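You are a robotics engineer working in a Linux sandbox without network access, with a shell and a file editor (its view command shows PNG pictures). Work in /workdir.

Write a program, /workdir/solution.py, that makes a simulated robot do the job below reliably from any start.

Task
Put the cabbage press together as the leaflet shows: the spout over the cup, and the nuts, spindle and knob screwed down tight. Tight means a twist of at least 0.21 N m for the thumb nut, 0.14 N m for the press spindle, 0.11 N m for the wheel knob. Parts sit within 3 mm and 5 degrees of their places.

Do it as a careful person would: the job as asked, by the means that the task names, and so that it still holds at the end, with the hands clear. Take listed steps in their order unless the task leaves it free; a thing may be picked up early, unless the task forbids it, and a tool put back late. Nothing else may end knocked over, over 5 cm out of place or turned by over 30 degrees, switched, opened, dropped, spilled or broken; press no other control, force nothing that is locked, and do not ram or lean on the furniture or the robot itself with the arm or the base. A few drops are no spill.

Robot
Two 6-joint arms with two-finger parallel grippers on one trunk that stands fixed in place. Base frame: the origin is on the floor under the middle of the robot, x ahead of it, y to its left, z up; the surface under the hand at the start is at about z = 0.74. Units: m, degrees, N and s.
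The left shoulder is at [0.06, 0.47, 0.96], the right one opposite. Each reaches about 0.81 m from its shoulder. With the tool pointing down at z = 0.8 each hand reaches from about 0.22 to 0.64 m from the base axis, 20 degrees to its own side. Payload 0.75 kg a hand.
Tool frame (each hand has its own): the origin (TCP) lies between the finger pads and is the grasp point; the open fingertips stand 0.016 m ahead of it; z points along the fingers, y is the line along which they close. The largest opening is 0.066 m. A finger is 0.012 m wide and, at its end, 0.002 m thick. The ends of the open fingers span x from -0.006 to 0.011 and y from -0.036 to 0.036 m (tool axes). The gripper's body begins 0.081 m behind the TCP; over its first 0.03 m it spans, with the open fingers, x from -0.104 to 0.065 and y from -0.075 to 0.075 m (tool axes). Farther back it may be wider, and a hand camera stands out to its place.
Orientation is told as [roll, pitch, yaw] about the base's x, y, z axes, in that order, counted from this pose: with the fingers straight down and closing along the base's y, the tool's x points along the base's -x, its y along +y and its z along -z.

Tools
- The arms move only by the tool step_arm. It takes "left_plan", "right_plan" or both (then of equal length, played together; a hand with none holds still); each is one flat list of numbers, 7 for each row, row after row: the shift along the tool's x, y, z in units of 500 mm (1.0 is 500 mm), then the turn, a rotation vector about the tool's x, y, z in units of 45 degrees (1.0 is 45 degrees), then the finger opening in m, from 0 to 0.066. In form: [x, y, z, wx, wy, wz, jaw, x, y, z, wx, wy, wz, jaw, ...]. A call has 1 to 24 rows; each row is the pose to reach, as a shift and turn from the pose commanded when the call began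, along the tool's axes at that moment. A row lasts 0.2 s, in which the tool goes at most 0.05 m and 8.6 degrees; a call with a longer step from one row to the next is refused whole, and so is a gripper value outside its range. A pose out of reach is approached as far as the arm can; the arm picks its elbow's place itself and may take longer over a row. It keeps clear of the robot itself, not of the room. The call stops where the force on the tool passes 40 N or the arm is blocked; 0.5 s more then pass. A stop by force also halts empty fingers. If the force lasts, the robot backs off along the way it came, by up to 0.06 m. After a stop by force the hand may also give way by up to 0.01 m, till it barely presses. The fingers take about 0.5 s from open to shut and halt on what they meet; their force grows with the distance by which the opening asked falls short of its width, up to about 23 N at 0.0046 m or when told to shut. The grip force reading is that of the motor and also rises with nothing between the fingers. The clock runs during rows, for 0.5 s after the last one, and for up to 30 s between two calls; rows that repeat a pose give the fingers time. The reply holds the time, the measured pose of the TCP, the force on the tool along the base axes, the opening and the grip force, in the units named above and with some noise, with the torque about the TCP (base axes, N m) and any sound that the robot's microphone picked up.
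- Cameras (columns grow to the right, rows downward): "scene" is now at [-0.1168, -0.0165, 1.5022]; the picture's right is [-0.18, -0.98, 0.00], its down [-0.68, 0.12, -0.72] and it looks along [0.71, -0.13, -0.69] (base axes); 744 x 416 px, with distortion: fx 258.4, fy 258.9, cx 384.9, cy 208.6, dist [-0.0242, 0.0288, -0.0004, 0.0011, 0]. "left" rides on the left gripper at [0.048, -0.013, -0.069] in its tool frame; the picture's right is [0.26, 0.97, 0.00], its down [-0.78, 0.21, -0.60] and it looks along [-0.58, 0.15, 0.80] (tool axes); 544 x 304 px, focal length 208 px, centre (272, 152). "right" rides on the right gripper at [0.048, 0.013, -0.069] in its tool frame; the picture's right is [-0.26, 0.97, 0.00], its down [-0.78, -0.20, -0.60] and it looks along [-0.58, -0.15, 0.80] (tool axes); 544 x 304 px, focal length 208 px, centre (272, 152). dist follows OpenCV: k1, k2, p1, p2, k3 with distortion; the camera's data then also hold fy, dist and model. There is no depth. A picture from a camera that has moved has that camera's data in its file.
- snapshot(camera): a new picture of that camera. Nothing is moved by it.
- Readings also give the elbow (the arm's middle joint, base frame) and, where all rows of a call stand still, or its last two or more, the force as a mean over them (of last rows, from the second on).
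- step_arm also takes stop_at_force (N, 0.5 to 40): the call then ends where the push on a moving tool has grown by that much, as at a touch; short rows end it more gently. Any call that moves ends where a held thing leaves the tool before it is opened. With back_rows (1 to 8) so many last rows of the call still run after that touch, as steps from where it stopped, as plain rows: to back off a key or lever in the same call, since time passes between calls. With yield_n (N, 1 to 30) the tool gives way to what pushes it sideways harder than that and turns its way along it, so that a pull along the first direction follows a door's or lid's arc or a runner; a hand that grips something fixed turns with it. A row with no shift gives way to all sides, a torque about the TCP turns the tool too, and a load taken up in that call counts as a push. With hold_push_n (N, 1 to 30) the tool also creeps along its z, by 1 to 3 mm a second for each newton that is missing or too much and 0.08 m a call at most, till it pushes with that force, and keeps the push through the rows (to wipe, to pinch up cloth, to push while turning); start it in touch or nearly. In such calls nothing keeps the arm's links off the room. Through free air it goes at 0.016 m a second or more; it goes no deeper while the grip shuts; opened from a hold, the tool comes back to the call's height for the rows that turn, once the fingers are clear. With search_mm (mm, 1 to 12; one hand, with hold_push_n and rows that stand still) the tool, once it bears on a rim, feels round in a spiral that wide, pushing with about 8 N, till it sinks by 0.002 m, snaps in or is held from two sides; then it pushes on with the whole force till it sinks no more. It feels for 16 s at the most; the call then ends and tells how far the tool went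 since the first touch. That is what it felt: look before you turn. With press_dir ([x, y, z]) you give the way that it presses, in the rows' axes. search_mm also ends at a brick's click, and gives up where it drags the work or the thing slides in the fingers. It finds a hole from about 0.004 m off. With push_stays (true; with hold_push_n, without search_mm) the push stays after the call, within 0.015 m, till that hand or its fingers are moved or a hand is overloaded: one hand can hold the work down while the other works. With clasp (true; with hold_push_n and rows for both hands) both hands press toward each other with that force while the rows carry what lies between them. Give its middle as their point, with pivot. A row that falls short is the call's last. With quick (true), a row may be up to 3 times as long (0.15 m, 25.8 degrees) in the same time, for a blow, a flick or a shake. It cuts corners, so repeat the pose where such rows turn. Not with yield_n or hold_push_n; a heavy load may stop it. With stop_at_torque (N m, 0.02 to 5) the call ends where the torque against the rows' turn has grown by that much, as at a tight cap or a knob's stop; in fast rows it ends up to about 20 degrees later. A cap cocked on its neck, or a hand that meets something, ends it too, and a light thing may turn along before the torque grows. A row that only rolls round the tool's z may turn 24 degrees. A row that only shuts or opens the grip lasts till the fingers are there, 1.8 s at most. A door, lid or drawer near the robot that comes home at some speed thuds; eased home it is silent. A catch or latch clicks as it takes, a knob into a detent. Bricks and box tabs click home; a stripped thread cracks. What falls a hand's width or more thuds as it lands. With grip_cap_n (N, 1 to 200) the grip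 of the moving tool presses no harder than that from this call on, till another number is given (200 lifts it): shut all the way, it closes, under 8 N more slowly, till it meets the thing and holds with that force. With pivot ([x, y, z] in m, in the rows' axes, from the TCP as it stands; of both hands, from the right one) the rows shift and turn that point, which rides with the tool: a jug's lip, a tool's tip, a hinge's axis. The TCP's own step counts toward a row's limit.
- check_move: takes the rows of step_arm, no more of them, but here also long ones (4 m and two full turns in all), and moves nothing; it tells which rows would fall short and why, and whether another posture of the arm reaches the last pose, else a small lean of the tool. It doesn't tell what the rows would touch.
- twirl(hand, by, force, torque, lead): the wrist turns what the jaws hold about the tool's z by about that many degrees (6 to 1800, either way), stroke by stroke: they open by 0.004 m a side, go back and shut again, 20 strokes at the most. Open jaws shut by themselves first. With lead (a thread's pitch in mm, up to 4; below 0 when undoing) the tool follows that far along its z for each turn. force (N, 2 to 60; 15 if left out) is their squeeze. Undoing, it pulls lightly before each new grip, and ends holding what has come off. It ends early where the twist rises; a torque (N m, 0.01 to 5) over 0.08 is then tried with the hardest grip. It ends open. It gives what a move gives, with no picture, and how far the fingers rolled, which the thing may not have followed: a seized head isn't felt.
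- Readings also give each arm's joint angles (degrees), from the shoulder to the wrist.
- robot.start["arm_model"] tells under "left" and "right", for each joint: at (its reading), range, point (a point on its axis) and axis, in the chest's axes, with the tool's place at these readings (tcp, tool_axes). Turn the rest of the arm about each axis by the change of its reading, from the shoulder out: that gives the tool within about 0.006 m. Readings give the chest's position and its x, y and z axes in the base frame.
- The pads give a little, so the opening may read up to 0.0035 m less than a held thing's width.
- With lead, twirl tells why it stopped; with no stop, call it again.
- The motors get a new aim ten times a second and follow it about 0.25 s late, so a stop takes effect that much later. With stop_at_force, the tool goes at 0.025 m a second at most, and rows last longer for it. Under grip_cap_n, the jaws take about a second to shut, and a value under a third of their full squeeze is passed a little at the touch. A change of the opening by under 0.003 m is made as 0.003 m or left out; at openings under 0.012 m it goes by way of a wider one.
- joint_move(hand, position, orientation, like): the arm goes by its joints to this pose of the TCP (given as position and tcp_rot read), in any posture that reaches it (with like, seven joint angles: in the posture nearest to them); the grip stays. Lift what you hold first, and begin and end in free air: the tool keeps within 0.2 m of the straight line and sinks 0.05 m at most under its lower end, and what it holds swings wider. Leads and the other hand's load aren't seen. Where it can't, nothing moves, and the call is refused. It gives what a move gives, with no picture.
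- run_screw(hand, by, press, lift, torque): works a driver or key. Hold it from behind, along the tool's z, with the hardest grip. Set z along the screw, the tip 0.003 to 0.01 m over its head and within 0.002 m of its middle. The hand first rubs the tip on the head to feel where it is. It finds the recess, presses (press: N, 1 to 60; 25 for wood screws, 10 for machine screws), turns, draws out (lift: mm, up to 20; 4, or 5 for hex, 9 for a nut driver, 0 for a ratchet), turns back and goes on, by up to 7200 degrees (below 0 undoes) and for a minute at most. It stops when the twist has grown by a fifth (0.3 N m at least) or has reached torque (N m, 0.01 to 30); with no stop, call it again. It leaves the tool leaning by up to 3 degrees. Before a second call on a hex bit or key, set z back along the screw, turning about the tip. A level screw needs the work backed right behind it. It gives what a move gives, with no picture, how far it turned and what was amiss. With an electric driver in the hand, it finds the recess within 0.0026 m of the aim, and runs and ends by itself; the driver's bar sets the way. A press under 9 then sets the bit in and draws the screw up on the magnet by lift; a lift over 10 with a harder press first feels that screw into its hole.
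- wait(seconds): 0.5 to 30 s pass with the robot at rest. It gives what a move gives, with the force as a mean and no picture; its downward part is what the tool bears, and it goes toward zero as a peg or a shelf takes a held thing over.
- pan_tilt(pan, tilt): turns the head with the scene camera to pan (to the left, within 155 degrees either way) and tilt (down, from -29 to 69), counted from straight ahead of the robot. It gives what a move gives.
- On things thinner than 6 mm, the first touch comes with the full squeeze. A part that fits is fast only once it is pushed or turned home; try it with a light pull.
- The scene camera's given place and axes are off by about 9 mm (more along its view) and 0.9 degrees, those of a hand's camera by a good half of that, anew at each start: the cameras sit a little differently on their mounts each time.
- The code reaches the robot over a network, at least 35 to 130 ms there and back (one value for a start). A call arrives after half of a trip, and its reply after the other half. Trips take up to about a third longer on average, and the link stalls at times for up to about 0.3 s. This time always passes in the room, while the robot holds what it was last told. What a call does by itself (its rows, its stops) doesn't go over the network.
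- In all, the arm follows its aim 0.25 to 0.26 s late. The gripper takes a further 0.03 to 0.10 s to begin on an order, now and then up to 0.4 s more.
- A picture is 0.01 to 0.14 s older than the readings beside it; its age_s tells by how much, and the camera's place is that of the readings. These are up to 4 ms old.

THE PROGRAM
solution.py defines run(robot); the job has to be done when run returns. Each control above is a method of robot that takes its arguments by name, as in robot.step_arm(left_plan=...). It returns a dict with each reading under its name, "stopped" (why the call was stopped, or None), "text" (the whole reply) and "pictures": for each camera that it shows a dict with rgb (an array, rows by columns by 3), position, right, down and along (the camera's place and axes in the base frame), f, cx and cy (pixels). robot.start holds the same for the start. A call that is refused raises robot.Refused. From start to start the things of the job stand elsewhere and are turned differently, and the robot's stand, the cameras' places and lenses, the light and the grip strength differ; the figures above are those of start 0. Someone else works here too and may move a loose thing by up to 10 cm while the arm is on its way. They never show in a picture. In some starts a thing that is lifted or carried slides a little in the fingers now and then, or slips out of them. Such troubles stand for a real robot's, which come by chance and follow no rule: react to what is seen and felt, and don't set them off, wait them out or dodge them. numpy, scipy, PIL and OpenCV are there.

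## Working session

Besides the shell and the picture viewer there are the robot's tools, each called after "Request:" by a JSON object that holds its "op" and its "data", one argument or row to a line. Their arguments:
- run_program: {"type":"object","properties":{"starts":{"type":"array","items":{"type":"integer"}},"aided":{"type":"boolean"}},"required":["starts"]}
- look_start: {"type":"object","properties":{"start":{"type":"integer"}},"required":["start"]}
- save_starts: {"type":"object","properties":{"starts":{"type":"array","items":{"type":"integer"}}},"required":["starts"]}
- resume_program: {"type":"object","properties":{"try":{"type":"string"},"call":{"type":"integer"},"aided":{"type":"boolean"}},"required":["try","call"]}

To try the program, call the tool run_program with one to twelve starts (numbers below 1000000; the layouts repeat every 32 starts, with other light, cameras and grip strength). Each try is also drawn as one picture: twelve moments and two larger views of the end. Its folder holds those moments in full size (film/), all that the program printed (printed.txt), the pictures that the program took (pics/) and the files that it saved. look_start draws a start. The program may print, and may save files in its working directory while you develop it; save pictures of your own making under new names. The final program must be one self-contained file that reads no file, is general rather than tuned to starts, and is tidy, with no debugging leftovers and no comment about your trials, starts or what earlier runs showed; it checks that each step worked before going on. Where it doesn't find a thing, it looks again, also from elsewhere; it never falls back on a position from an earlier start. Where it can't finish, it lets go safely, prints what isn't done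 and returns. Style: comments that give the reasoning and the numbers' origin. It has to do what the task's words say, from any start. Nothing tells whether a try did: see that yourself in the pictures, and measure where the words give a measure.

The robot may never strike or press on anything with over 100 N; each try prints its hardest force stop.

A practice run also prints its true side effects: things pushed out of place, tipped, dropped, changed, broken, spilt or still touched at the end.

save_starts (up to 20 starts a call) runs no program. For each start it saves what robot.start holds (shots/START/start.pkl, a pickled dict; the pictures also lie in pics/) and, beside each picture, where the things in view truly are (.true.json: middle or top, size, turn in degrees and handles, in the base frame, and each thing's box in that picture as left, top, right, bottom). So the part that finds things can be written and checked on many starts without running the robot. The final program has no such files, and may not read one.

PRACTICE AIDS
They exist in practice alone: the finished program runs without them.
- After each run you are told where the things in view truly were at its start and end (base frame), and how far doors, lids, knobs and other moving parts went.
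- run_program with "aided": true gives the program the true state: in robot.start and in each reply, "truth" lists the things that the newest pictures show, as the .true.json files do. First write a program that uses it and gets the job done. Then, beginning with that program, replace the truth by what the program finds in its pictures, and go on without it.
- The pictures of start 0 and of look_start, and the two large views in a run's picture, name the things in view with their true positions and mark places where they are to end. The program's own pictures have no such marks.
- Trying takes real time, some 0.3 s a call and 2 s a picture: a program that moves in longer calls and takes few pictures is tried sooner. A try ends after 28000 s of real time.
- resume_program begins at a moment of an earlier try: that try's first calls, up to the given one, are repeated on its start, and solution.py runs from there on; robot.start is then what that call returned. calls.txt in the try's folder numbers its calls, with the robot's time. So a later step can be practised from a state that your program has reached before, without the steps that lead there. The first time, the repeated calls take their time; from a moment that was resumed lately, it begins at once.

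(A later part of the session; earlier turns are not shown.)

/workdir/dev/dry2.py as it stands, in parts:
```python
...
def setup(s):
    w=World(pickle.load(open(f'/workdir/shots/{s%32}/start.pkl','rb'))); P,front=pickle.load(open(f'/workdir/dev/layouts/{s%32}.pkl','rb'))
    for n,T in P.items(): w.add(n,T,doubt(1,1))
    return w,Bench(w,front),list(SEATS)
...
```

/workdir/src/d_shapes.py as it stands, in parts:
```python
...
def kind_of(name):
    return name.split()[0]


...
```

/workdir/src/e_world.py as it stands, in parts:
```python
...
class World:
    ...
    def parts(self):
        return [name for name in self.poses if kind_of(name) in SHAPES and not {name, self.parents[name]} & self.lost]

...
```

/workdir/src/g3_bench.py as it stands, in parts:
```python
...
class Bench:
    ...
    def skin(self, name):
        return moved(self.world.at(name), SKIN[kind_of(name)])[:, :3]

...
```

```bash
cd /workdir; cat src/g3_bench.py
```

```text
from g2_plans import *

# ----------------------------------------------------------------------------
# Where the press stands while it is built. A nut can be spun only with the fingers upright, and no arm
# reaches far like that. So the press is slid toward the robot, and back to its place at the end;
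# parts that lie in its way are laid aside first.
# ----------------------------------------------------------------------------

# In the leaflet's order: where a part's foot comes to rest, in mm from the pedestal's foot; the yaws that
# it may have there, in degrees (None: any); how many mm above that it meets its guide; and how far from
# a shoulder, in m, the hand can still put it there. A screw comes to rest on the start of its thread.
Seat = namedtuple('Seat', 'place yaws entry reach')
SEATS = {'cup': Seat((-77.5, 0, 13.8), None, 4.5, 0.71), 'pan': Seat((0, 0, 40), (180,), 6, 0.72),
         'basket': Seat((0, 0, 50), None, 5, 0.72), 'plunger': Seat((0, 0, 55), None, 57, 0.67),
         'sleeve right': Seat((0, -ROD_Y, 14), None, 153, 0.705), 'sleeve left': Seat((0, ROD_Y, 14), None, 153, 0.705),
         'beam': Seat((0, 0, 135), (90, -90), 32, 0.68),
         'nut left': Seat((0, ROD_Y, 158), None, 9, 0.70), 'nut right': Seat((0, -ROD_Y, 158), None, 9, 0.70),
         'spindle': Seat((0, 0, 151), None, 0, 0.70), 'wheel': Seat((0, 0, 176), None, 26, 0.68),
         'knob': Seat((0, 0, 198.5), None, 4, 0.70)}
HOVER = 0.025                            # a part arrives this far over its guide
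UPRIGHT_REACH = dict(nut=0.563, spindle=0.563, knob=0.552)       # by the arm's lengths, less 1 cm
POST_REACH = 0.77                        # for the nearly level hand that holds a rod
POST_OPENING = 0.036
# The prices of sliding the press once, and of laying a part aside: more where it may tip, roll or swing.
SLIDE = 1.0
RELAY = dict(dict.fromkeys(HOLDS, 1.8), nut=1.2, knob=1.2, beam=2.5, spindle=2.0, sleeve=8.0, board=np.inf, leaflet=np.inf)
Action = namedtuple('Action', 'what name how')
NEAR_HOME = 0.03                         # the task allows 5 cm


def first_of(options):
    return next((option for option in options if option), None)


def seats(name, base):
    seat = SEATS[name]
    return base @ np.array([pose(np.multiply(seat.place, MM), about(2, yaw * DEG)) for yaw in seat.yaws or range(0, 360, 15)])


def seat_stop(world, name, others=None):
    others = others or standing_parts(world, name)
    return Stop(world, name, seats(name, others['base']), SEATS[name].entry * MM + HOVER, others=others)


def loose_parts(world):
    return [name for name in standing_parts(world, 'base') if world.parents[name] is None]


def post_of(hand, base):
    return carry(base, np.array([0, ROD_Y * MM if hand == 'left' else -ROD_Y * MM, 0]))


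def off_plate(points):
    """How far points, given in the base's frame, lie beside its plate; below 0 they are over it."""
    plate = SHAPES['base'][0]
    out = np.maximum(plate.low[:2] - points[..., :2], points[..., :2] - plate.high[:2])
    return np.linalg.norm(np.maximum(out, 0), axis=-1) + np.minimum(out.max(-1), 0)


def resting(name, T):
    """The pose at the origin in which a part that now has pose T can be laid on the table."""
    axes = about(1, 82 * DEG) if name == 'spindle' and lean_of(T) > 20 * DEG else np.eye(3)
    lowest = 13.6 * MM * axes[2, 0] + 40 * MM * axes[2, 2] if axes[2, 0] else 0
    return pose((0, 0, TABLE - lowest), axes)


class Bench:
    """The part of the table that the kit lies on; front is the x of the table's near edge."""

    def __init__(self, world, front):
        self.world, self.home, self.relays = world, world.at('base'), dict.fromkeys(SEATS, 0)
        self.barred, self.stuck, self.unfit = [], set(), []        # places, parts and (part, place) that proved no good
        kit = np.vstack([self.skin(name) for name in standing_parts(world, 'leaflet')])
        rightmost = min(T[1, 3] for T in standing_parts(world, 'leaflet').values())          # there is surely table under it
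        self.low, self.high = np.array([front, rightmost]), kit[:, :2].max(0)

    def skin(self, name):
        return moved(self.world.at(name), SKIN[kind_of(name)])[:, :3]

    def places(self):
        """Where the pedestal might stand, with the plate all on the table; the first is where it does."""
        xs = np.arange(self.low[0] + 0.118, self.home[0, 3] + NEAR_HOME, 0.01)
        grid = np.array([(x, y, TABLE) for x in xs for y in np.arange(-0.16, 0.2, 0.01)])
        held = np.all([range_to(hand, grid + post_of(hand, self.home) - self.home[:3, 3]) < POST_REACH for hand in HANDS], 0)
        for place in [self.world.at('base')[:3, 3], *self.barred]:
            held &= np.linalg.norm(grid - place, axis=1) > 0.016
        return np.vstack([self.world.at('base')[:3, 3], grid[held]])

    def in_way(self, name, places, margin=0.014):
        """Whether the plate comes too near to a part on its way to each of the places."""
        base, skin = self.world.at('base'), self.skin(name)
        outline = carry(inverse(base), np.c_[cv2.convexHull(skin[:, :2].astype(np.float32))[:, 0]] @ np.eye(2, 3))
        outline = np.vstack([np.linspace(a, b, 6) for a, b in zip(outline, np.roll(outline, 1, 0))])
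        shifts = (places - base[:3, 3]) @ base[:3, :3]
        gap = np.min([off_plate(outline - share * shifts[:, None]).min(1) for share in np.linspace(0.1, 1, 7)], 0)
        return gap < min(margin, off_plate(outline).min() - 2 * MM)

    def efforts(self, name, places):
        """The price of building a part in with the press at each place: from where it lies, and once laid aside."""
        points, reach = places + self.home[:3, :3] @ np.multiply(SEATS[name].place, MM), SEATS[name].reach
        slack = np.where(np.arange(len(places)) == 0, 0.008, 0)        # the press ends a little off the place aimed at
        far = np.array([range_to(hand, points) for hand in HANDS]) - slack
        price = np.where(far < reach, 1.8 * np.clip(1 - (reach - far) / 0.1, 0, 1) ** 3, np.inf)
        if kind_of(name) in UPRIGHT_REACH:
            price = price + np.where(far.min(0) < UPRIGHT_REACH[kind_of(name)], 0, np.inf)
        for place in (place for part, place in self.unfit if part == name):
            price[:, np.linalg.norm(places - place, axis=1) < 0.03 - slack] = np.inf
        beyond = np.array([range_to(hand, self.world.at(name)[:3, 3]) > 0.72 for hand in HANDS])
        return (price + RELAY[kind_of(name)] * beyond[:, None]).min(0), price.min(0)

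    def plan(self, names):
        """The cheapest places for the press while these parts go in, one for each: (price, places).

        A state of the search is the place and the set of parts laid aside so far.
        """
        places, loose = self.places(), loose_parts(self.world)
        hits = np.array([self.in_way(name, places) for name in loose])
        blockers = [frozenset(name for name, hit in zip(loose, column) if hit) for column in hits.T]
        states = {(0, frozenset()): (0.0, [])}
        for k, name in enumerate(names):
            direct, relayed = self.efforts(name, places)
            cheapest = {aside: (price, way) for (_, aside), (price, way) in sorted(states.items(), key=lambda s: -s[1][0])}
            options = list(states.items())
            for aside, (price, way) in cheapest.items():
                for p in np.flatnonzero(np.isfinite(relayed[1:])) + 1:
                    more = blockers[p].difference(names[:k], aside)
                    toll = SLIDE + 2 * size(places[p] - places[way[-1] if way else 0]) + sum(RELAY[kind_of(n)] for n in more)
                    if more & self.stuck:                # later on there may be room for it
                        toll += 3 if way else np.inf
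                    options.append(((p, aside | more), (price + toll, way)))
            states = {}
            for (p, aside), (price, way) in options:
                price += (relayed if name in aside else direct)[p]
                if price < states.get((p, aside), (np.inf,))[0]:
                    states[p, aside] = price, way + [p]
        away = np.linalg.norm(places - self.home[:3, 3], axis=1) > NEAR_HOME
        price, way = min(((price + SLIDE * away[p], way) for (p, _), (price, way) in states.items()), default=(np.inf, []))
        return price, [None if p == 0 else pose(places[p], self.home[:3, :3]) for p in way]

    def hold(self, hand, goal):
        """How a hand holds its rod, low down, while the press slides to a goal: its poses, and the loose parts in its way."""
        world, start = self.world, self.world.at('base')
        path = np.linspace(post_of(hand, start), post_of(hand, goal), 5)
        aside, tilt, height = (a.reshape(-1, 1) for a in np.meshgrid(
            np.arange(-40, 41, 10) * DEG, np.arange(45, 86, 5) * DEG, np.arange(50, 91, 10) * MM))
        axes = aimed(heading_to(hand, path) + aside, tilt)
        T = pose(path + height[..., None] * EZ - 2 * MM * axes[..., 2], axes)
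        T = np.concatenate([T[:, :1] @ pose(-BACK_OFF * EZ), T, T[:, -1:] @ pose(-BACK_OFF * EZ)], 1)
        cost = 0.3 * strain(hand, T).max(1) + ((height[:, 0] - 0.05) / 0.04) ** 2        # a high grip would tip the press
        cost += 1.5 * (1 - (axes[:, 2, :, 1] @ unit(path[-1] - path[0])) ** 2)          # pulled along the pads, a rod may slip out
        parts = standing_parts(world)
        press = Room(world, hand, {name: parts.pop(name) for name in list(parts) if 'base' in (name, world.parents[name])})
        best = np.inf, None, []
        for k in np.argsort(cost):
            if cost[k] >= best[0]:
                break
            balls = arm_cloud(hand, joints_for(hand, T[k])[0], POST_OPENING)
            gap = press.gaps(balls - np.c_[path[[0, 0, 1, 2, 3, 4, 4]] - path[0], np.zeros(7)][:, None]).min()
            if gap > 3 * MM:
                near = [name for name in parts if Room(world, hand, {name: parts[name]}, floor=False).gaps(balls).min() < 8 * MM]
                price = cost[k] + np.exp(-gap / (4 * MM)) + sum(np.inf if name in self.stuck else RELAY[kind_of(name)] for name in near)
                best = min(best, (price, T[k, 1:-1], near), key=lambda option: option[0])
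        return best[1:]

    def aside_stop(self, name, bases, rest=None):
        """The free spots for a part, clear of the plate wherever it is going to stand; rest is its pose at the origin."""
        world, kind, here = self.world, kind_of(name), self.world.at(name)
        rest = resting(name, here) if rest is None else rest
        middle = rest[:3, :3] @ MIDDLE[kind] * [1, 1, 0]
        spots = [(x, y, 0) for x in np.arange(self.low[0] + 0.045, self.high[0], 0.03) for y in np.arange(self.low[1], self.high[1], 0.03)]
        poses = np.array([pose(spot, about(2, yaw * DEG)) @ shifted(rest, -middle) for spot in spots for yaw in range(0, 360, 30)])
        balls = moved(poses, SKIN[kind][::1 + len(SKIN[kind]) // 60])
        gap = np.minimum(Room(world, None, standing_parts(world, name), floor=False).gaps(balls), balls[..., 0].min(1) - self.low[0])
        gap = np.minimum(gap, 0.02 + np.minimum(balls[..., :2] - self.low, self.high - balls[..., :2]).min((1, 2)))
        for a, b in zip(bases, bases[1:]):
            for share in np.linspace(0, 1, 5):
                gap = np.minimum(gap, off_plate(carry(inverse(nudged(a, share * step_between(a, b))), balls[..., :3])).min(1) - 5 * MM)
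        prices = 1.5 * np.linalg.norm(poses[:, :2, 3] - here[:2, 3], axis=1) + 3 * np.exp(-gap / 0.012)
        return Stop(world, name, poses[gap > 0.016], prices=prices[gap > 0.016])

    def foreseen(self, name, later):
        """The other parts' poses when this one's turn comes; later tells where the press stands for each, in order."""
        world, base, others = self.world, later[name], standing_parts(self.world, name)
        others.update({other: base @ world.poses[other] for other in others if world.parents[other] == 'base'}, base=base)
        others.update({other: seats(other, base)[0] for other in list(later)[:list(later).index(name)]})
        return others

    def hemmed_in(self, name, later):
        """Whether no hand will get at the part when its turn comes."""
        stop = Stop(self.world, name, self.world.at(name), others=self.foreseen(name, later))
        return best_move(stop, stop) is None

    def covers(self, name):
        """Whether the part lies on another one, which would lift it along."""
        room = Room(self.world, None, {name: self.world.at(name)}, floor=False)
        return any(room.gaps(moved(shifted(self.world.at(other), height * EZ), SKIN[kind_of(other)] * [1, 1, 1, 0])) < -1 * MM
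                   for other in loose_parts(self.world) if other != name and other in SEATS for height in (0.008, 0.015, 0.022))

    def relay(self, name, later, needed, via=()):
        """The action that lays a part aside where it can be taken up well for its seat, or None.

        Unless the relay is needed for that, any free spot does in the end. The press may first go via other poses.
        """
        world, others, grips, onward = self.world, self.foreseen(name, later), GRIPS[kind_of(name)], np.inf
        spots, seat = self.aside_stop(name, [world.at('base'), *via, *later.values(), self.home]), seat_stop(world, name, others)
        if not len(spots.poses) or self.relays[name] > 3:
            return None
        for hand in HANDS:
            second = seat.strains(hand, grips.poses) + grips.prices
            usable = np.flatnonzero(np.isfinite(second.min(0)) & (grips.prices < MAKESHIFT))
            second = [second[:, j].min() + seat.crowding(hand, second[:, j].argmin(), grips.poses[j], grips.widths[j]) for j in usable]
            onward = np.minimum(onward, (spots.strains(hand, grips.poses[usable]) + second).min(1, initial=np.inf))
        spots.prices += onward if needed else np.minimum(onward, 8)
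        source, first = Stop(world, name, world.at(name)), None
        for _ in range(6):
            move = best_move(source, spots)
            if move is None:
                break
            after = best_move(Stop(world, name, move.goal, others=others), seat)
            if after and after.cost < 2 * MAKESHIFT:
                return Action('relay', name, move)
            first = first or Action('relay', name, move)
            spots.prices[np.linalg.norm(spots.poses[:, :3, 3] - move.goal[:3, 3], axis=1) < 0.04] = np.inf
        return None if needed else first

    def toward(self, goal, later):
        """The next action in sliding the press to a goal, or None if that proves no good."""
        holds = {hand: self.hold(hand, goal) for hand in HANDS}
        blockers = [name for name in loose_parts(self.world) if self.in_way(name, goal[None, :3, 3])[0]]
        blockers += [name for _, near in holds.values() for name in near]
        if any(poses is None for poses, _ in holds.values()) or set(blockers) - set(later):
            self.barred.append(goal[:3, 3])
            return None
        if not blockers:
            return Action('slide', 'base', (goal, {hand: poses for hand, (poses, _) in holds.items()}))
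        action = first_of(self.relay(name, later, False, [goal]) for name in blockers)
        if action is None:
            self.stuck.update(blockers)
        return action

    def detour(self, name, later):
        """The next action in sliding the press to where it leaves a hand room to take a part, or None."""
        places, tried = self.places()[1:], []
        prices = 2 * np.linalg.norm(places - self.world.at('base')[:3, 3], axis=1)
        prices += sum(np.where(self.in_way(other, places), RELAY[kind_of(other)], 0) for other in loose_parts(self.world))
        for place in places[np.argsort(prices)[:np.isfinite(prices).sum()]]:
            if all(size(place - other) > 0.03 for other in [self.world.at('base')[:3, 3], *tried]):
                tried.append(place)
                goal = pose(place, self.home[:3, :3])
                action = None if self.hemmed_in(name, {name: goal}) else self.toward(goal, later)
                if action:
                    return action
        return None

    def rescue(self, later):
        """The action that gets a part out of a bad place while it can still be done, or None."""
        places = np.array([base[:3, 3] for base in later.values()])
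        for k, name in enumerate(later):
            if self.covers(name):
                action = self.relay(name, later, False)
            elif not self.in_way(name, places[:k + 1]).any() and self.hemmed_in(name, later):
                action = self.relay(name, later, True) or (None if k else self.detour(name, later))
            else:
                continue
            if action:
                return action
        return None

    def put(self, name, later):
        """The action that puts a part in, or first lays it where it is easier to take; else None."""
        move = best_move(Stop(self.world, name, self.world.at(name)), seat_stop(self.world, name))
        awkward = move is None or move.cost > 4 and kind_of(name) != 'sleeve' and not self.relays[name]
        return awkward and self.relay(name, later, True) or move and Action('put', name, move)

    def next_action(self, names):
        """What to do next so that these parts get into the press: a slide, a relay or the putting in of the first."""
        here, self.barred, self.stuck = self.world.at('base'), [], set()
        swapped = [{'nut left': 'nut right', 'nut right': 'nut left'}.get(name, name) for name in names]
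        orders = [names, swapped] if {*names} == {*swapped} else [names]
        for _ in range(20):
            (_, way), order = min(((self.plan(order), order) for order in orders), key=lambda option: option[0][0])
            if not way:
                break
            name, later = order[0], {name: here if T is None else T for name, T in zip(order, way)}
            action = self.rescue(later) or (self.put(name, later) if way[0] is None else self.toward(way[0], later))
            if action:
                return action
            if way[0] is None:
                if sum(part == name for part, _ in self.unfit) >= 3:
                    break
                self.unfit.append((name, here[:3, 3]))
        return None

    def way_home(self, names):
        """The next action in taking the press back, as far as the hands can go with it; these parts are still loose."""
        away = unit(self.world.at('base')[:3, 3] - self.home[:3, 3])
        return first_of(self.toward(shifted(self.home, short * away), dict.fromkeys(names, self.world.at('base')))
                        for short in (0.01, 0.02, NEAR_HOME))
```

```bash
cd /workdir; cat src/g2_plans.py src/g_room.py src/n_job.py; cat dev/dry2.py dev/tr.py
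```

```text
from g_room import *

# ----------------------------------------------------------------------------
# Choosing grips, and places to look from.
# ----------------------------------------------------------------------------

WIDE = 0.066
LIFT = 0.04                              # a part is raised this far before it is carried; the board's pegs are shorter
BACK_OFF = 0.04                          # the hand waits this far before a grip, and leaves as far after it
# Where a part is gripped, in mm: the width between the pads, that spot's distance from the part's axis,
# its height, and how far before the TCP it lies (the tips reach to 16); then the price of that hold,
# and by how many degrees the pads are out of square with the axis.
Hold = namedtuple('Hold', 'width radius height ahead price skew', defaults=[0, 0])
HOLDS = dict(cup=[Hold(47, 0, 18, 8)], pan=[Hold(2.6, 58.7, 23.5, 6)], basket=[Hold(4.7, 46, 50, 2)],
             plunger=[Hold(20.6, 0, 54, 5)], sleeve=[Hold(19.8, 0, 104, 4), Hold(19.8, 0, 85, 4, 0.3)],
             beam=[Hold(31.8, 0, 9, 10)], nut=[Hold(29, 0, 10, 9)], knob=[Hold(25.2, 0, 11, 8)],
             wheel=[Hold(8, 41.8, 7, 11.5)], spindle=[Hold(27.5, 0, 47.5, 8), Hold(6.8, 0, 67, 9, 1.0)])
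# Makeshift holds, to get a lying part out of a bad place.
MAKESHIFT = 4.0
RESCUES = dict(sleeve=[Hold(19.8, 0, 60, 10, MAKESHIFT)],
               spindle=[Hold(27.5, 0, 47.5, 8, MAKESHIFT), Hold(27.5, 0, 47.5, 12, MAKESHIFT + 0.5),
                        *[Hold(13.2, 0, height, 11, MAKESHIFT + 0.5) for height in (12, 26)], Hold(6.8, 0, 73, 11, MAKESHIFT + 1.5),
                        *[Hold(29.3, 0, 47.5, 9, MAKESHIFT + abs(skew) / 12, skew) for skew in (-30, -15, 15, 30)]])
AIR = 14 * MM                            # the fingers open this much wider than the part


class Grips:
    """All ways to grip one kind of part: tool poses in the part's frame, with widths and prices."""

    def __init__(self, kind):
        self.poses, self.widths, self.prices = np.zeros((0, 4, 4)), np.zeros(0), np.zeros(0)
        headings = np.arange(0, 360, 180 if kind == 'beam' else 15)
        if kind in BY_WALL:
            self.add(HOLDS[kind], headings, np.arange(-50, 51, 10), (1, -1))
        else:
            self.add(HOLDS[kind], headings, np.arange(-110, 111, 10))
        if kind in RESCUES:              # a lying part has its y axis level
            self.add(RESCUES[kind], np.array([-12, 0, 12, 168, 180, 192]), np.r_[-150:-29:5, 30:151:5])

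    def add(self, holds, headings, tilts, sides=(0,)):
        heading, tilt, which, side = (a.ravel() for a in np.meshgrid(headings * DEG, tilts * DEG, range(len(holds)), sides))
        width, radius, height, ahead, price, skew = np.array(holds)[which].T
        axes = about(2, heading) @ about(0, skew * DEG) @ aimed(0 * heading, tilt)
        spot = (side * radius)[:, None] * axes[..., 1] + np.outer(height, EZ)
        self.poses = np.vstack([self.poses, pose((spot - ahead[:, None] * axes[..., 2]) * MM, axes)])
        self.widths = np.r_[self.widths, width * MM]
        self.prices = np.r_[self.prices, price + np.abs(side) * (tilt / (30 * DEG)) ** 2]       # a tilt at a wall lets the part swing


GRIPS = {kind: Grips(kind) for kind in HOLDS}


def backed_off(T, distance=BACK_OFF):
    """The tool drawn back from a grip, half along the fingers and half upward."""
    return shifted(T, distance * unit(EZ - T[..., :3, 2]))


def strain(hand, *poses, margin=4 * MM):
    """How awkward the worst of these poses is; infinite where one is not within reach by that margin."""
    worst = 0
    for T in poses:
        q, spare = joints_for(hand, T)
        tilt = np.arccos(np.clip(-T[..., 2, 2], -1, 1))
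        cost = ((tilt / (50 * DEG)) ** 2 + 3 * np.exp(-np.maximum(spare, 0) / 0.008) + 0.3 * (q[..., 3] / (60 * DEG)) ** 2
                + 0.15 * (q[..., 5] / np.pi) ** 2 + 0.5 * np.exp((JOINT_LOW[4] - q[..., 4]) / (10 * DEG)))
        worst = np.maximum(worst, np.where(spare > margin, cost, np.inf))
    return worst


class Stop:
    """One end of a move: the poses in which a part may be taken up or set down there, all alike but for
    place and yaw, each with a price; how far straight up the part goes from there; and the other parts' poses."""

    def __init__(self, world, name, poses, rise=LIFT, prices=0.0, others=None):
        self.world, self.name, self.rise, self.known = world, name, rise, {}
        self.others = others or standing_parts(world, name)
        self.poses = np.reshape(poses, (-1, 4, 4))
        self.prices = np.zeros(len(self.poses)) + prices

    def strains(self, hand, grips, margin=4 * MM):
        """For each of the part's poses and each grip."""
        balls = moved(self.poses[0] @ grips, np.vstack([BODY_BALLS, finger_cloud(GRIPS[kind_of(self.name)].widths.min())]))
        free = (balls[..., 2] - balls[..., 3]).min(-1) > TABLE
        cost, T = np.full((len(self.poses), len(grips)), np.inf), self.poses[:, None] @ grips[free]
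        cost[:, free] = strain(hand, T, backed_off(T), shifted(T, self.rise * EZ), margin=margin) + self.prices[:, None]
        return cost

    def crowding(self, hand, k, grip, width):
        """How tight it is for the hand there; infinite where it would touch something."""
        T = self.poses[k] @ grip
        key = hand, (np.round(T, 4) + 0.0).tobytes()
            way = np.array([T, backed_off(T, 0.3 * BACK_OFF), backed_off(T)])
            gap = -np.inf
            if Room(self.world, hand, {self.name: self.poses[k]}).around(way, width + AIR) > 0:
                room = Room(self.world, hand, self.others, floor=False)
                gap = min(room.around(way, width + AIR), room.around(shifted(T, np.outer((0.5, 1), self.rise * EZ)), width))
            # The balls are a little larger than the hand, so in need it may graze another part.
            self.known[key] = 2 * np.exp(-gap / (4 * MM)) + 2 * MAKESHIFT * (gap < 0.5 * MM) if gap > -1 * MM else np.inf


Move = namedtuple('Move', 'cost hand grip width goal')


def best_move(source, target):
    """The best hand and grip to bring a part from one stop to the other, or None.

    Crowding is slow to work out, so it is added only to the option that is the cheapest so far.
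    """
    grips, options, rows = GRIPS[kind_of(source.name)], [], []
    for hand in HANDS:
        first = source.strains(hand, grips.poses)[0] + grips.prices
        usable = np.argsort(first)[:np.isfinite(first).sum()]
        if len(usable) * len(target.poses) > 1e5:            # too many to try: only the best grips that have room
            roomy = (j for j in usable if np.isfinite(source.crowding(hand, 0, grips.poses[j], grips.widths[j])))
            usable = np.fromiter(islice(roomy, int(1e5 / len(target.poses))), int)
        options += [(hand, grips.poses[j], grips.widths[j]) for j in usable]
        rows.append((first[usable] + target.strains(hand, grips.poses[usable])).T)
    total, checked = np.vstack(rows), set()
    while np.isfinite(total.min(initial=np.inf)):
        j, k = np.unravel_index(total.argmin(), total.shape)
        hand, grip, width = options[j]
        if j not in checked:
            total[j] += source.crowding(hand, 0, grip, width)
            checked.add(j)
        elif (j, k) not in checked:
            total[j, k] += target.crowding(hand, k, grip, width) - 0.15          # near the best will do
            checked.add((j, k))
        else:
            return Move(total[j, k], hand, grip, width, target.poses[k])
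    return None


def best_goal(target, hand):
    """The best of a stop's poses for the part as it now lies in the hand, or None."""
    grip = inverse(target.world.poses[target.name])
    cost = target.strains(hand, grip[None], margin=1 * MM)[:, 0]
    for k in np.argsort(cost)[:min(np.isfinite(cost).sum(), 40)]:
        cost[k] += min(target.crowding(hand, k, grip, target.world.opening[hand]), 3)
        if cost.argmin() == k:
            break
    return target.poses[cost.argmin()] if np.isfinite(cost.min()) else None


def viewpoints(world, hand, point, far, slant, heading=None):
    """Tool poses that show a point from about that far and that slant off the vertical, best first."""
    turns = np.meshgrid(heading_to(hand, point) + np.arange(-80, 81, 20) * DEG, np.arange(-40, 61, 10) * DEG,
                        np.array([0, -50, 50, -100, 100, -150, 150]) * DEG, far * np.array([0.85, 1, 1.2, 1.5, 1.9]))
    around, tilt, roll, distance = (a.ravel() for a in turns)
    axes, camera = aimed(around, tilt, roll), world.poses[hand + ' camera']
    sight = axes @ camera[:3, :3] @ unit(np.array([0, -0.38, 1]))        # above the fingers in the picture
    T = pose(point - distance[:, None] * sight - axes @ camera[:3, 3], axes)
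    q = joints_for(hand, T)[0]
    cost = (0.5 * strain(hand, T) + ((np.arccos(-sight[:, 2]) - slant) / (20 * DEG)) ** 2 + 6 * np.log(distance / far) ** 2
            + 0.2 * np.abs(q - world.posture(hand)).max(1))
    if heading is not None:
        cost += (wrap(np.arctan2(sight[:, 1], sight[:, 0]) - heading) / (35 * DEG)) ** 2
    return T[np.argsort(cost)[:np.isfinite(cost).sum()]]
from f_sight import *

# ----------------------------------------------------------------------------
# Room to move: the arms and what they carry are clouds of balls, the rest are solids.
# ----------------------------------------------------------------------------


def moved(T, balls):
    """Balls carried by one pose or by many."""
    centres = balls[:, :3] @ np.swapaxes(T[..., :3, :3], -1, -2) + T[..., None, :3, 3]
    return np.concatenate([centres, np.broadcast_to(balls[:, 3:], centres.shape[:-1] + (1,))], -1)


def finger_cloud(opening):
    one = FINGER_BALLS + [0, opening / 2, 0, 0]
    return np.vstack([one, one * [1, -1, 1, 1]])


def arm_cloud(hand, q, opening, load=None):
    """The balls of an arm in one posture or many; load is more balls, in the tool's frame."""
    _, _, rolled, bent, tool = links(hand, q)
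    forearm = np.array([(0, 0, -z, 0.045) for z in np.arange(0, 0.31, 0.05)])
    in_tool = [finger_cloud(opening), BODY_BALLS] + ([] if load is None else [load])
    return np.concatenate([moved(tool, np.vstack(in_tool)), moved(rolled, forearm),
                           moved(bent, np.array([(0, 0, 0.04, 0.042)]))], -2)


def standing_parts(world, *but):
    return {name: world.at(name) for name in world.parts() if world.parents[name] not in HANDS and name not in but}


class Room:
    """The things that one arm has to keep clear of: parts by name and pose, the other arm's balls, and the table."""

    GUARD = 0.014                        # the robot refuses to come this near to its own body
    FAR = 0.04                           # gaps wider than this are all the same

    def __init__(self, world, hand=None, parts=None, other=None, floor=True):
        self.parts = standing_parts(world) if parts is None else parts
        # While a part is lost, the arms stay higher than the tallest loose one, a sleeve on its peg.
        self.hand, self.other, self.floor = hand, other, floor and TABLE + (0.125 if world and world.lost else 0)

    def gaps(self, balls):
        """The free space round each cloud of balls (... x balls x 4)."""
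        flat = balls.reshape(-1, 4)
        points, gap = flat[:, :3], np.full(len(flat), self.FAR)
        if self.floor:
            gap = np.minimum(gap, np.minimum(points[:, 2] - self.floor, PLATFORM.distance(points) - self.GUARD) - flat[:, 3])
        for name, T in self.parts.items():
            kind = kind_of(name)
            near = np.flatnonzero(np.linalg.norm(points - carry(T, MIDDLE[kind]), axis=1) < BOUND[kind] + flat[:, 3] + self.FAR)
            if len(near):
                local = carry(inverse(T), points[near])
                off = np.min([solid.distance(carry(inverse(solid.frame), local)) for solid in SHAPES[kind]], 0)
                gap[near] = np.minimum(gap[near], off - flat[near, 3])
        if self.other is not None:
            apart = cKDTree(self.other[:, :3]).query(points, 6, distance_upper_bound=0.14)
            radii = np.r_[self.other[:, 3], 0][apart[1]]
            gap = np.minimum(gap, (apart[0] - radii).min(1) - flat[:, 3])
        return gap.reshape(balls.shape[:-1]).min(-1)

    def around(self, T, opening, load=None):
        """The least free space round the arm at some tool poses."""
        return float(np.min(self.gaps(arm_cloud(self.hand, joints_for(self.hand, T)[0], opening, load))))
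from m_search import *

# ----------------------------------------------------------------------------
# The job.
# ----------------------------------------------------------------------------

WATCHED = ('sleeve', 'beam', 'spindle')  # the hand that holds these cannot see their guides well
PATIENCE, MOST_STEPS = 4, 70             # troubles in a row, and steps in all, before the job is given up


class Job:
    def __init__(self, robot):
        self.robot, self.world = robot, World(robot.start)
        self.arms = Arms(robot, self.world)
        self.eyes = Eyes(self.arms)
        self.search, self.bench = Search(self.arms, self.eyes), None
        self.todo, self.loose = list(SEATS), None        # loose: a screw that is on but not yet tight
        self.troubles, self.shaken = 0, False

    def seated(self, name):
        """Whether a part sits on its seat within what the task allows; a screw may be anywhere on its thread."""
        T, seat = inverse(self.world.at('base')) @ self.world.at(name), SEATS[name]
        off, length = T[:3, 3] / MM - seat.place, THREADS.get(kind_of(name), Thread(0, 0, 0)).length
        turned = min(abs(wrap(yaw_of(T) - yaw * DEG)) for yaw in seat.yaws) if seat.yaws else 0
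        note('   SEATED?', name, off.round(1), round(lean_of(T) / DEG, 1), round(turned / DEG, 1))  #dev
        return size(off[:2]) < 2.7 and -3 - length < off[2] < 3 and lean_of(T) < 4.5 * DEG and turned < 4 * DEG

    def inspect(self, name, cameras=()):
        """Whether the part is seen to sit right: by the cameras as they stand, else from two more sides."""
        seen = [name in self.eyes.look_at_press(camera, name) for camera in cameras]
        for hand in sorted(HANDS, key=lambda hand: range_to(hand, self.world.at(name)[:3, 3])):
            if any(seen) and self.seated(name):
                break
            if self.eyes.face(hand, middle_of(name, self.world.at(name)), 0.2, 35 * DEG):
                seen.append(name in self.eyes.look_at_press(hand, name))
        truth_of(kind_of(name))  #dev
        if not any(seen):
            self.world.drop(name)
        return any(seen) and self.seated(name)

    def accept(self, name):
        """The part is in: from now on it goes with the press."""
        world = self.world
        world.attach(name, 'base')
        seat = pose(carry(world.at('base'), np.multiply(SEATS[name].place, MM)), about(2, yaw_of(world.at(name))))
        ways = [0, 1, 3, 4] + [2] * (kind_of(name) not in THREADS)
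        world.assume(name, 'base', seat, np.eye(6)[ways], np.array([0.7 * MM, 0.7 * MM, 0.5 * MM, 0.5 * DEG, 0.5 * DEG])[ways])
        self.todo.remove(name)
        self.loose, self.troubles = name if kind_of(name) in THREADS else None, 0

    def rise(self, name):
        """How far a part must go straight up to come free."""
        T = inverse(self.world.at('base')) @ self.world.at(name)
        on_guide = size(T[:2, 3] / MM - SEATS[name].place[:2]) < 15
        return max(LIFT, on_guide * ((SEATS[name].place[2] + SEATS[name].entry) * MM + HOVER - T[2, 3]))

    def slide(self, goal, ways):
        before = self.world.at('base')
        try:
            Sliding(self.arms, self.eyes, goal, ways).run()
        finally:
            if size((self.world.at('base') - before)[:2, 3]) > 0.02:         # part of the way is progress, too
                self.troubles = 0

    def act(self, action):
        what, name, how = action
        note('ACTION', what, name, (how.hand, round(how.cost, 1), how.goal[:3, 3], 'tilt', round(np.degrees(np.arccos(-(how.goal @ how.grip)[2, 2])))) if what != 'slide' else how[0][:3, 3], 't', S['t'])  #dev
        if what == 'slide':
            return self.slide(*how)
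        carrying = Carrying(self.arms, self.eyes, name, how.hand)
        carrying.take(how, self.rise(name))
        if what == 'relay':
            self.bench.relays[name] += 1
            return carrying.lay_down(Stop(self.world, name, how.goal))
        carrying.build_in(watched=kind_of(name) in WATCHED or self.troubles > 0)
        if not self.inspect(name, carrying.cameras):
            raise Trouble(f'the {name} does not sit right')
        self.accept(name)

    def away(self):
        return size((self.world.at('base') - self.bench.home)[:2, 3]) > NEAR_HOME + 5 * MM

    def clear_hand(self, hand):
        """Lay down what the hand holds; else open it and draw it back."""
        world, arms, name = self.world, self.arms, self.world.held(hand)
        arms.relax(hand)
        if name:
            carrying, bases = Carrying(arms, self.eyes, name, hand), [world.at('base'), self.bench.home]
            if world.at(name)[2, 3] < TABLE + 0.22:
                carrying.check(arms.glide(hand, shifted(world.at(hand), self.rise(name) * EZ)), 'lifting')
            self.eyes.look(hand, name)
            stop = self.bench.aside_stop(name, bases)
            if best_goal(stop, hand) is None:            # it cannot be set upright, so it goes down as it hangs
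                balls, T = arms.cloud(hand), world.at(name)
                height = T[2, 3] - (balls[:, 2] - balls[:, 3]).min() + TABLE + PRESS + 1 * MM
                stop = self.bench.aside_stop(name, bases, pose(height * EZ, T[:3, :3]))
            carrying.lay_down(stop)
        elif world.at(hand)[2, 3] < PARK[hand][2, 3] - 0.05:
            if arms.jaw[hand] == 0:
                arms.grip(hand, world.opening[hand] + AIR)
            arms.glide(hand, backed_off(world.at(hand), 0.06))

    def regroup(self):
        """After a trouble: free the hands and see how things lie."""
        for hand in sorted(HANDS, key=lambda hand: bool(self.world.held(hand))):
            self.clear_hand(hand)
        if self.bench:
            self.search.update()
        if self.loose and not self.inspect(self.loose):
            self.world.attach(self.loose, None)
            self.todo, self.loose = [self.loose] + self.todo, None
            self.search.update()
        self.shaken = False

    def survey(self):
        self.bench, self.troubles = Bench(self.world, self.search.survey()), 0

    def build(self):
        if self.loose:
            Screwing(self.arms, self.eyes, self.loose).run()
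            self.loose, self.troubles = None, 0
            return
        action = self.bench.next_action(self.todo)
        if action is None:
            raise Trouble(f'no way was found to put the {self.todo[0]} in')
        self.act(action)

    def take_back(self):
        action = self.bench.way_home(self.todo)
        if action is None:
            raise Trouble('no way was found to slide the press back')
        self.act(action)

    def attempt(self, step):
        try:
            step()
        except (Trouble, self.robot.Refused) as trouble:
            print(f'Trouble: {trouble}.')
            note('TROUBLE', trouble); truth_of('')  #dev
            self.troubles, self.shaken = self.troubles + 1, True

    def persist(self, step, needed):
        """Repeat a step while it is needed."""
        for _ in range(MOST_STEPS):
            if self.troubles > PATIENCE or not (self.shaken or needed()):
                break
            checkpoint(self, f'{self.todo[:1]} {self.loose}')  #dev
            self.attempt(self.regroup if self.shaken else step)

    def astray(self):
        """A last look from both sides: the parts of the press that should show there and do not."""
        built, seen = [name for name in SEATS if name not in self.todo], {}
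        for hand in HANDS:
            if self.eyes.face(hand, self.world.at('base')[:3, 3] + 0.1 * EZ, 0.28, 50 * DEG):
                picture = self.eyes.picture(hand)
                for name in ['base'] + built:
                    seen.setdefault(name, []).append(self.eyes.fit(hand, picture, name))
        return [name for name in built if seen.get(name) == [0, 0]]

    def finish(self):
        if self.bench and not self.shaken:
            for name in self.astray():
                print(f'Not done: the {name} is no longer seen in its place.')
        truth_of('')  #dev
        for hand in HANDS:
            self.arms.travel(hand, PARK[hand])

    def run(self):
        self.persist(self.survey, lambda: self.bench is None)
        if self.bench:
            self.persist(self.build, lambda: self.todo or self.loose)
            self.troubles = min(self.troubles, PATIENCE - 1)     # a half-built press is taken back as well
            self.persist(self.take_back, self.away)
        self.attempt(self.finish)
        undone = [f'the {self.loose} is not tight'] * bool(self.loose) + [f'the {name} is not in' for name in self.todo]
        if self.bench and self.away():
            undone.append('the press is not back in its place')
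        print('Not done: ' + '; '.join(undone) + '.' if undone else 'All parts are in and screwed down.')
        note('END', undone, 't', S['t'])  #dev


def run(robot):
    Job(robot).run()
"""dry2.py [-e] LAYOUTS: planner alone on surveyed layouts (-e: with errors of slides and relays)"""
import sys; sys.path[:0]=['/workdir/dev','/workdir/src']
from rec import *
from g3_bench import *
def setup(s):
    w=World(pickle.load(open(f'/workdir/shots/{s%32}/start.pkl','rb'))); P,front=pickle.load(open(f'/workdir/dev/layouts/{s%32}.pkl','rb'))
    for n,T in P.items(): w.add(n,T,doubt(1,1))
    return w,Bench(w,front),list(SEATS)
def dry(s,err=0,until=None,quiet=False):
    w,B,todo=setup(s); b=B.home[:3,3]; out=f'{s} ({b[0]:.3f},{b[1]:.2f}):'; t0=time.process_time(); rng=np.random.default_rng(s); n_act=0
    for _ in range(32):
        if not todo and size(w.at('base')[:3,3]-b)<.035 or todo and todo[0]==until: break
        act=B.next_action(todo) if todo else B.way_home(todo)
        if act is None: out+=f' **NONE {todo[:1]}**'; break
        n,m=act.name,act.how; n_act+=1
        if act.what=='slide':
            g=m[0]; out+=f' >>({g[0,3]:.2f},{g[1,3]:.2f})'; w.poses['base']=nudged(g,err*rng.normal(size=6)*[.003,.003,0,0,0,2.5*DEG])
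        elif act.what=='relay': w.poses[n]=nudged(m.goal,err*rng.normal(size=6)*[.002,.002,0,0,0,2*DEG]); B.relays[n]+=1; out+=f' ~{n[:2]}{n[-1]}:{m.hand[0]}{m.cost:.1f}'
        else:
            if m.cost>2.5 or n=='spindle': out+=f' {n[:2]}{n[-1]}:{m.hand[0]}{m.cost:.1f}'
            else: out+='.'
            todo.remove(n); w.poses[n]=shifted(m.goal,-EZ*dict(nut=.007,spindle=.03,knob=.0075).get(kind_of(n),0)); w.attach(n,'base')
    if not quiet: print(out,f'[{n_act} acts {time.process_time()-t0:.0f}s]',flush=True)
    return w,B,todo
if __name__=='__main__':
    for s in sys.argv[1:]:
        if s[0]!='-': dry(int(s),'-e' in sys.argv)
from dry2 import *
import g3_bench
def wrap_(cls,name,show):
    f=getattr(cls,name)
    def g(*a,**k):
        r=f(*a,**k); print('   ',name,show(a,r)); return r
    setattr(cls,name,g)
A=lambda r: r and (r.what,r.name,(r.how.goal[:2,3].round(2),round(r.how.cost,1)) if r.what!='slide' else '')
wrap_(Bench,'toward',lambda a,r:(a[1][:2,3].round(2),A(r),a[0].stuck))
wrap_(Bench,'relay',lambda a,r:(a[1],a[3],A(r)))
wrap_(Bench,'hold',lambda a,r:(a[1],r[0] is not None,r[1]))
wrap_(Bench,'plan',lambda a,r:(round(r[0],1),[None if T is None else tuple(T[:2,3].round(2).tolist()) for T in r[1]][::2]))
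wrap_(Bench,'next_action',lambda a,r:('=========',A(r)))
dry(int(sys.argv[1]),until=sys.argv[2])
```

```bash
cd /workdir/dev; export OMP_NUM_THREADS=1 OPENBLAS_NUM_THREADS=1; (timeout 500 python3 mock.py 2 > /tmp/mock2.txt 2>&1 &) ; cat lay.py | head -40; python3 dry2.py 5 11
```

```text
import json,numpy as np,cv2,sys
def things(s):
    th={}
    for c in ['scene','left','right']:
        try: d=json.load(open(f'/workdir/shots/{s}/pics/000_{c}.true.json'))
        except: continue
        for t in d['things']: th[(t['name'],tuple(t['centre']))]=t
    return list(th.values())
if __name__=='__main__':
    S=330; W=int(1.0*S);H=int(0.62*S); M=np.full((H*7,W*5,3),255,np.uint8)
    col={'juice cup':(200,200,0),'juice pan':(120,120,120),'slatted press basket':(40,100,160),'press plunger':(80,160,220),'column sleeve':(0,0,0),'cross beam':(0,140,0),'hand wheel':(0,0,220),'thumb nut':(0,190,230),'press spindle':(255,0,255),'wheel knob':(0,0,0),'press base':(0,140,0),'peg board':(80,160,220),'press leaflet':(255,150,150)}
    for s in range(32):
        im=M[s//5*H:s//5*H+H,s%5*W:s%5*W+W]; P=lambda x,y:(int((0.6-y)*S),int((0.82-x)*S))
        for sy in(.47,-.47): cv2.circle(im,P(.06,sy),int(.6*S),(255,200,150),1)
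        for t in things(s):
            n=t['name']; x,y,z=t['centre']; a=np.radians(t['yaw']); u=np.array([np.cos(a),np.sin(a)]); v=u[::-1]*[-1,1]; c=np.array([x,y]); w,d,h=t['size']
            if n in('cross beam','press base','peg board','press leaflet'): cv2.polylines(im,[np.array([P(*(c+i*u*w/2+j*v*d/2)) for i,j in((1,1),(1,-1),(-1,-1),(-1,1))])],True,col[n],1)
            else: cv2.circle(im,P(x,y),int(w/2*S),col.get(n,(220,220,220)),-1 if w<.05 else 2)
        cv2.putText(im,str(s),(3,14),0,.5,(0,0,0)); cv2.rectangle(im,(0,0),(W-1,H-1),(0,0,0),1)
    cv2.imwrite('/workdir/v/a.png',M)
5 (0.595,0.11):.... >>(0.52,0.07). ~nut:r1.7 >>(0.46,0.07) slt:r5.1.. >>(0.46,0.01). >>(0.46,0.09) ~spe:r2.3 spe:r1.5 whl:r3.3. >>(0.59,0.11) [19 acts 27s]
11 (0.546,0.11):.... ~nut:l1.2 ~nut:l2.9 slt:r2.6 ~slt:r5.8. ~nut:l1.5 ~knb:l1.2 >>(0.40,0.07)... spe:r2.7.. >>(0.54,0.11) [19 acts 64s]
```

```bash
cd /workdir/dev; export OMP_NUM_THREADS=1 OPENBLAS_NUM_THREADS=1; cat > top.py <<'E'
"""top.py LAYOUTS: top view of surveyed layouts -> v/a.png"""
from dry2 import *
def draw(w,B,label):
    S_=620; W=int(.9*S_);H=int(.55*S_); im=np.full((H,W,3),255,np.uint8); P=lambda x,y:(int((0.55-y)*S_),int((0.82-x)*S_))
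    for sy in(.47,-.47):
        for r in (.56,.72): cv2.circle(im,P(.06,sy),int(r*S_),(255,200,150),1)
    col=dict(cup=(200,200,0),pan=(120,120,120),basket=(40,100,160),plunger=(80,160,220),sleeve=(0,0,0),beam=(0,140,0),wheel=(0,0,220),nut=(0,190,230),spindle=(255,0,255),knob=(0,0,0),base=(0,140,0),board=(80,160,220),leaflet=(255,150,150))
    for n in w.parts():
        sk=B.skin(n); h=cv2.convexHull(sk[:,:2].astype(np.float32))[:,0]
        cv2.polylines(im,[np.array([P(*p) for p in h])],True,col[kind_of(n)],1); c=sk.mean(0); cv2.putText(im,n[:3],P(c[0],c[1]+.015),0,.35,col[kind_of(n)])
    cv2.rectangle(im,P(*B.low),P(*B.high),(0,0,255),1); cv2.putText(im,label,(3,14),0,.5,(0,0,0)); cv2.rectangle(im,(0,0),(W-1,H-1),(0,0,0),1)
    return im
if __name__=='__main__':
    ims=[draw(*setup(int(s))[:2],s) for s in sys.argv[1:]]
    while len(ims)%2: ims.append(ims[0]*0+255)
    cv2.imwrite('/workdir/v/a.png',np.vstack([np.hstack(ims[i:i+2]) for i in range(0,len(ims),2)]))
E
python3 top.py 5 11 0 2; cat /tmp/mock2.txt | tail -5
```

```text
All parts are in and screwed down.
2 cup:l0.2 pan:l0.2 bat:l0.0 plr:l0.4 ~nut:l1.1 >>(0.36,0.01) slt:r0.0 slt:r1.5 bem:r0.1 nut:l0.0 nut:r0.3 ~spe:r5.5 spe:r1.6 whl:r0.1 knb:l0.2 >>(0.49,0.06) | done t=812 gap=-3@t=142 cpu=33
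```

View /workdir/v/a.png

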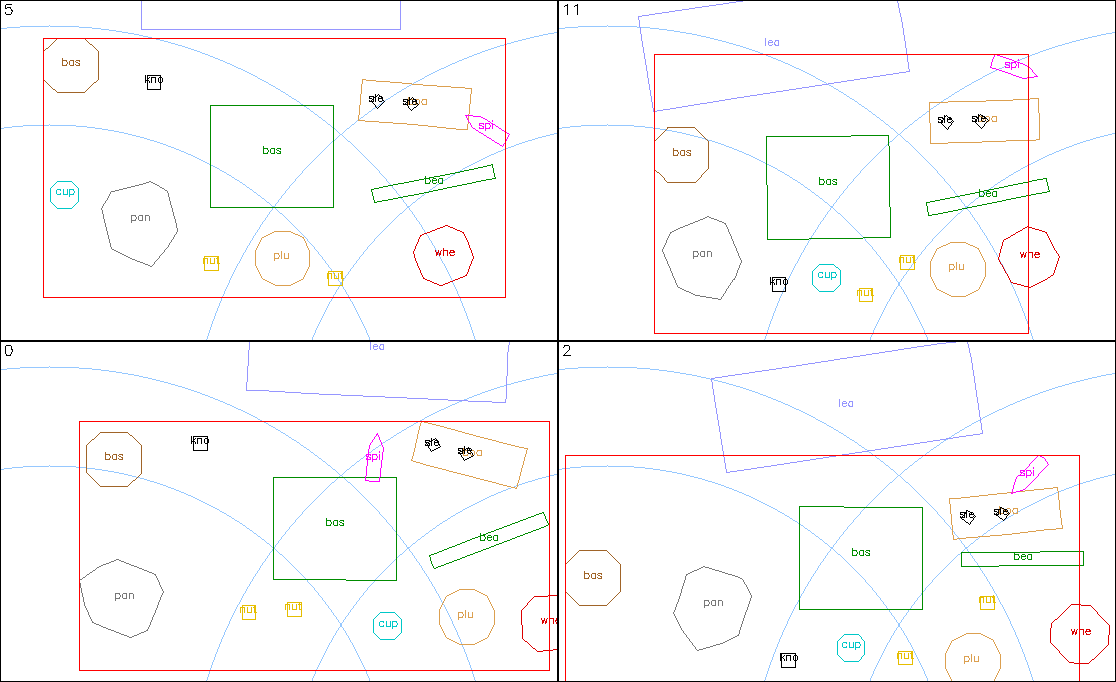

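```bash
cd /workdir; python3 -c "
import cv2,numpy as np
ims=[cv2.imread(f'shots/{s}/pics/000_scene.png') for s in (5,11,0,2,17,29)]
cv2.imwrite('v/a.png',np.vstack([np.hstack(ims[i:i+2]) for i in (0,2,4)]))"
```

```text
(no output)
```

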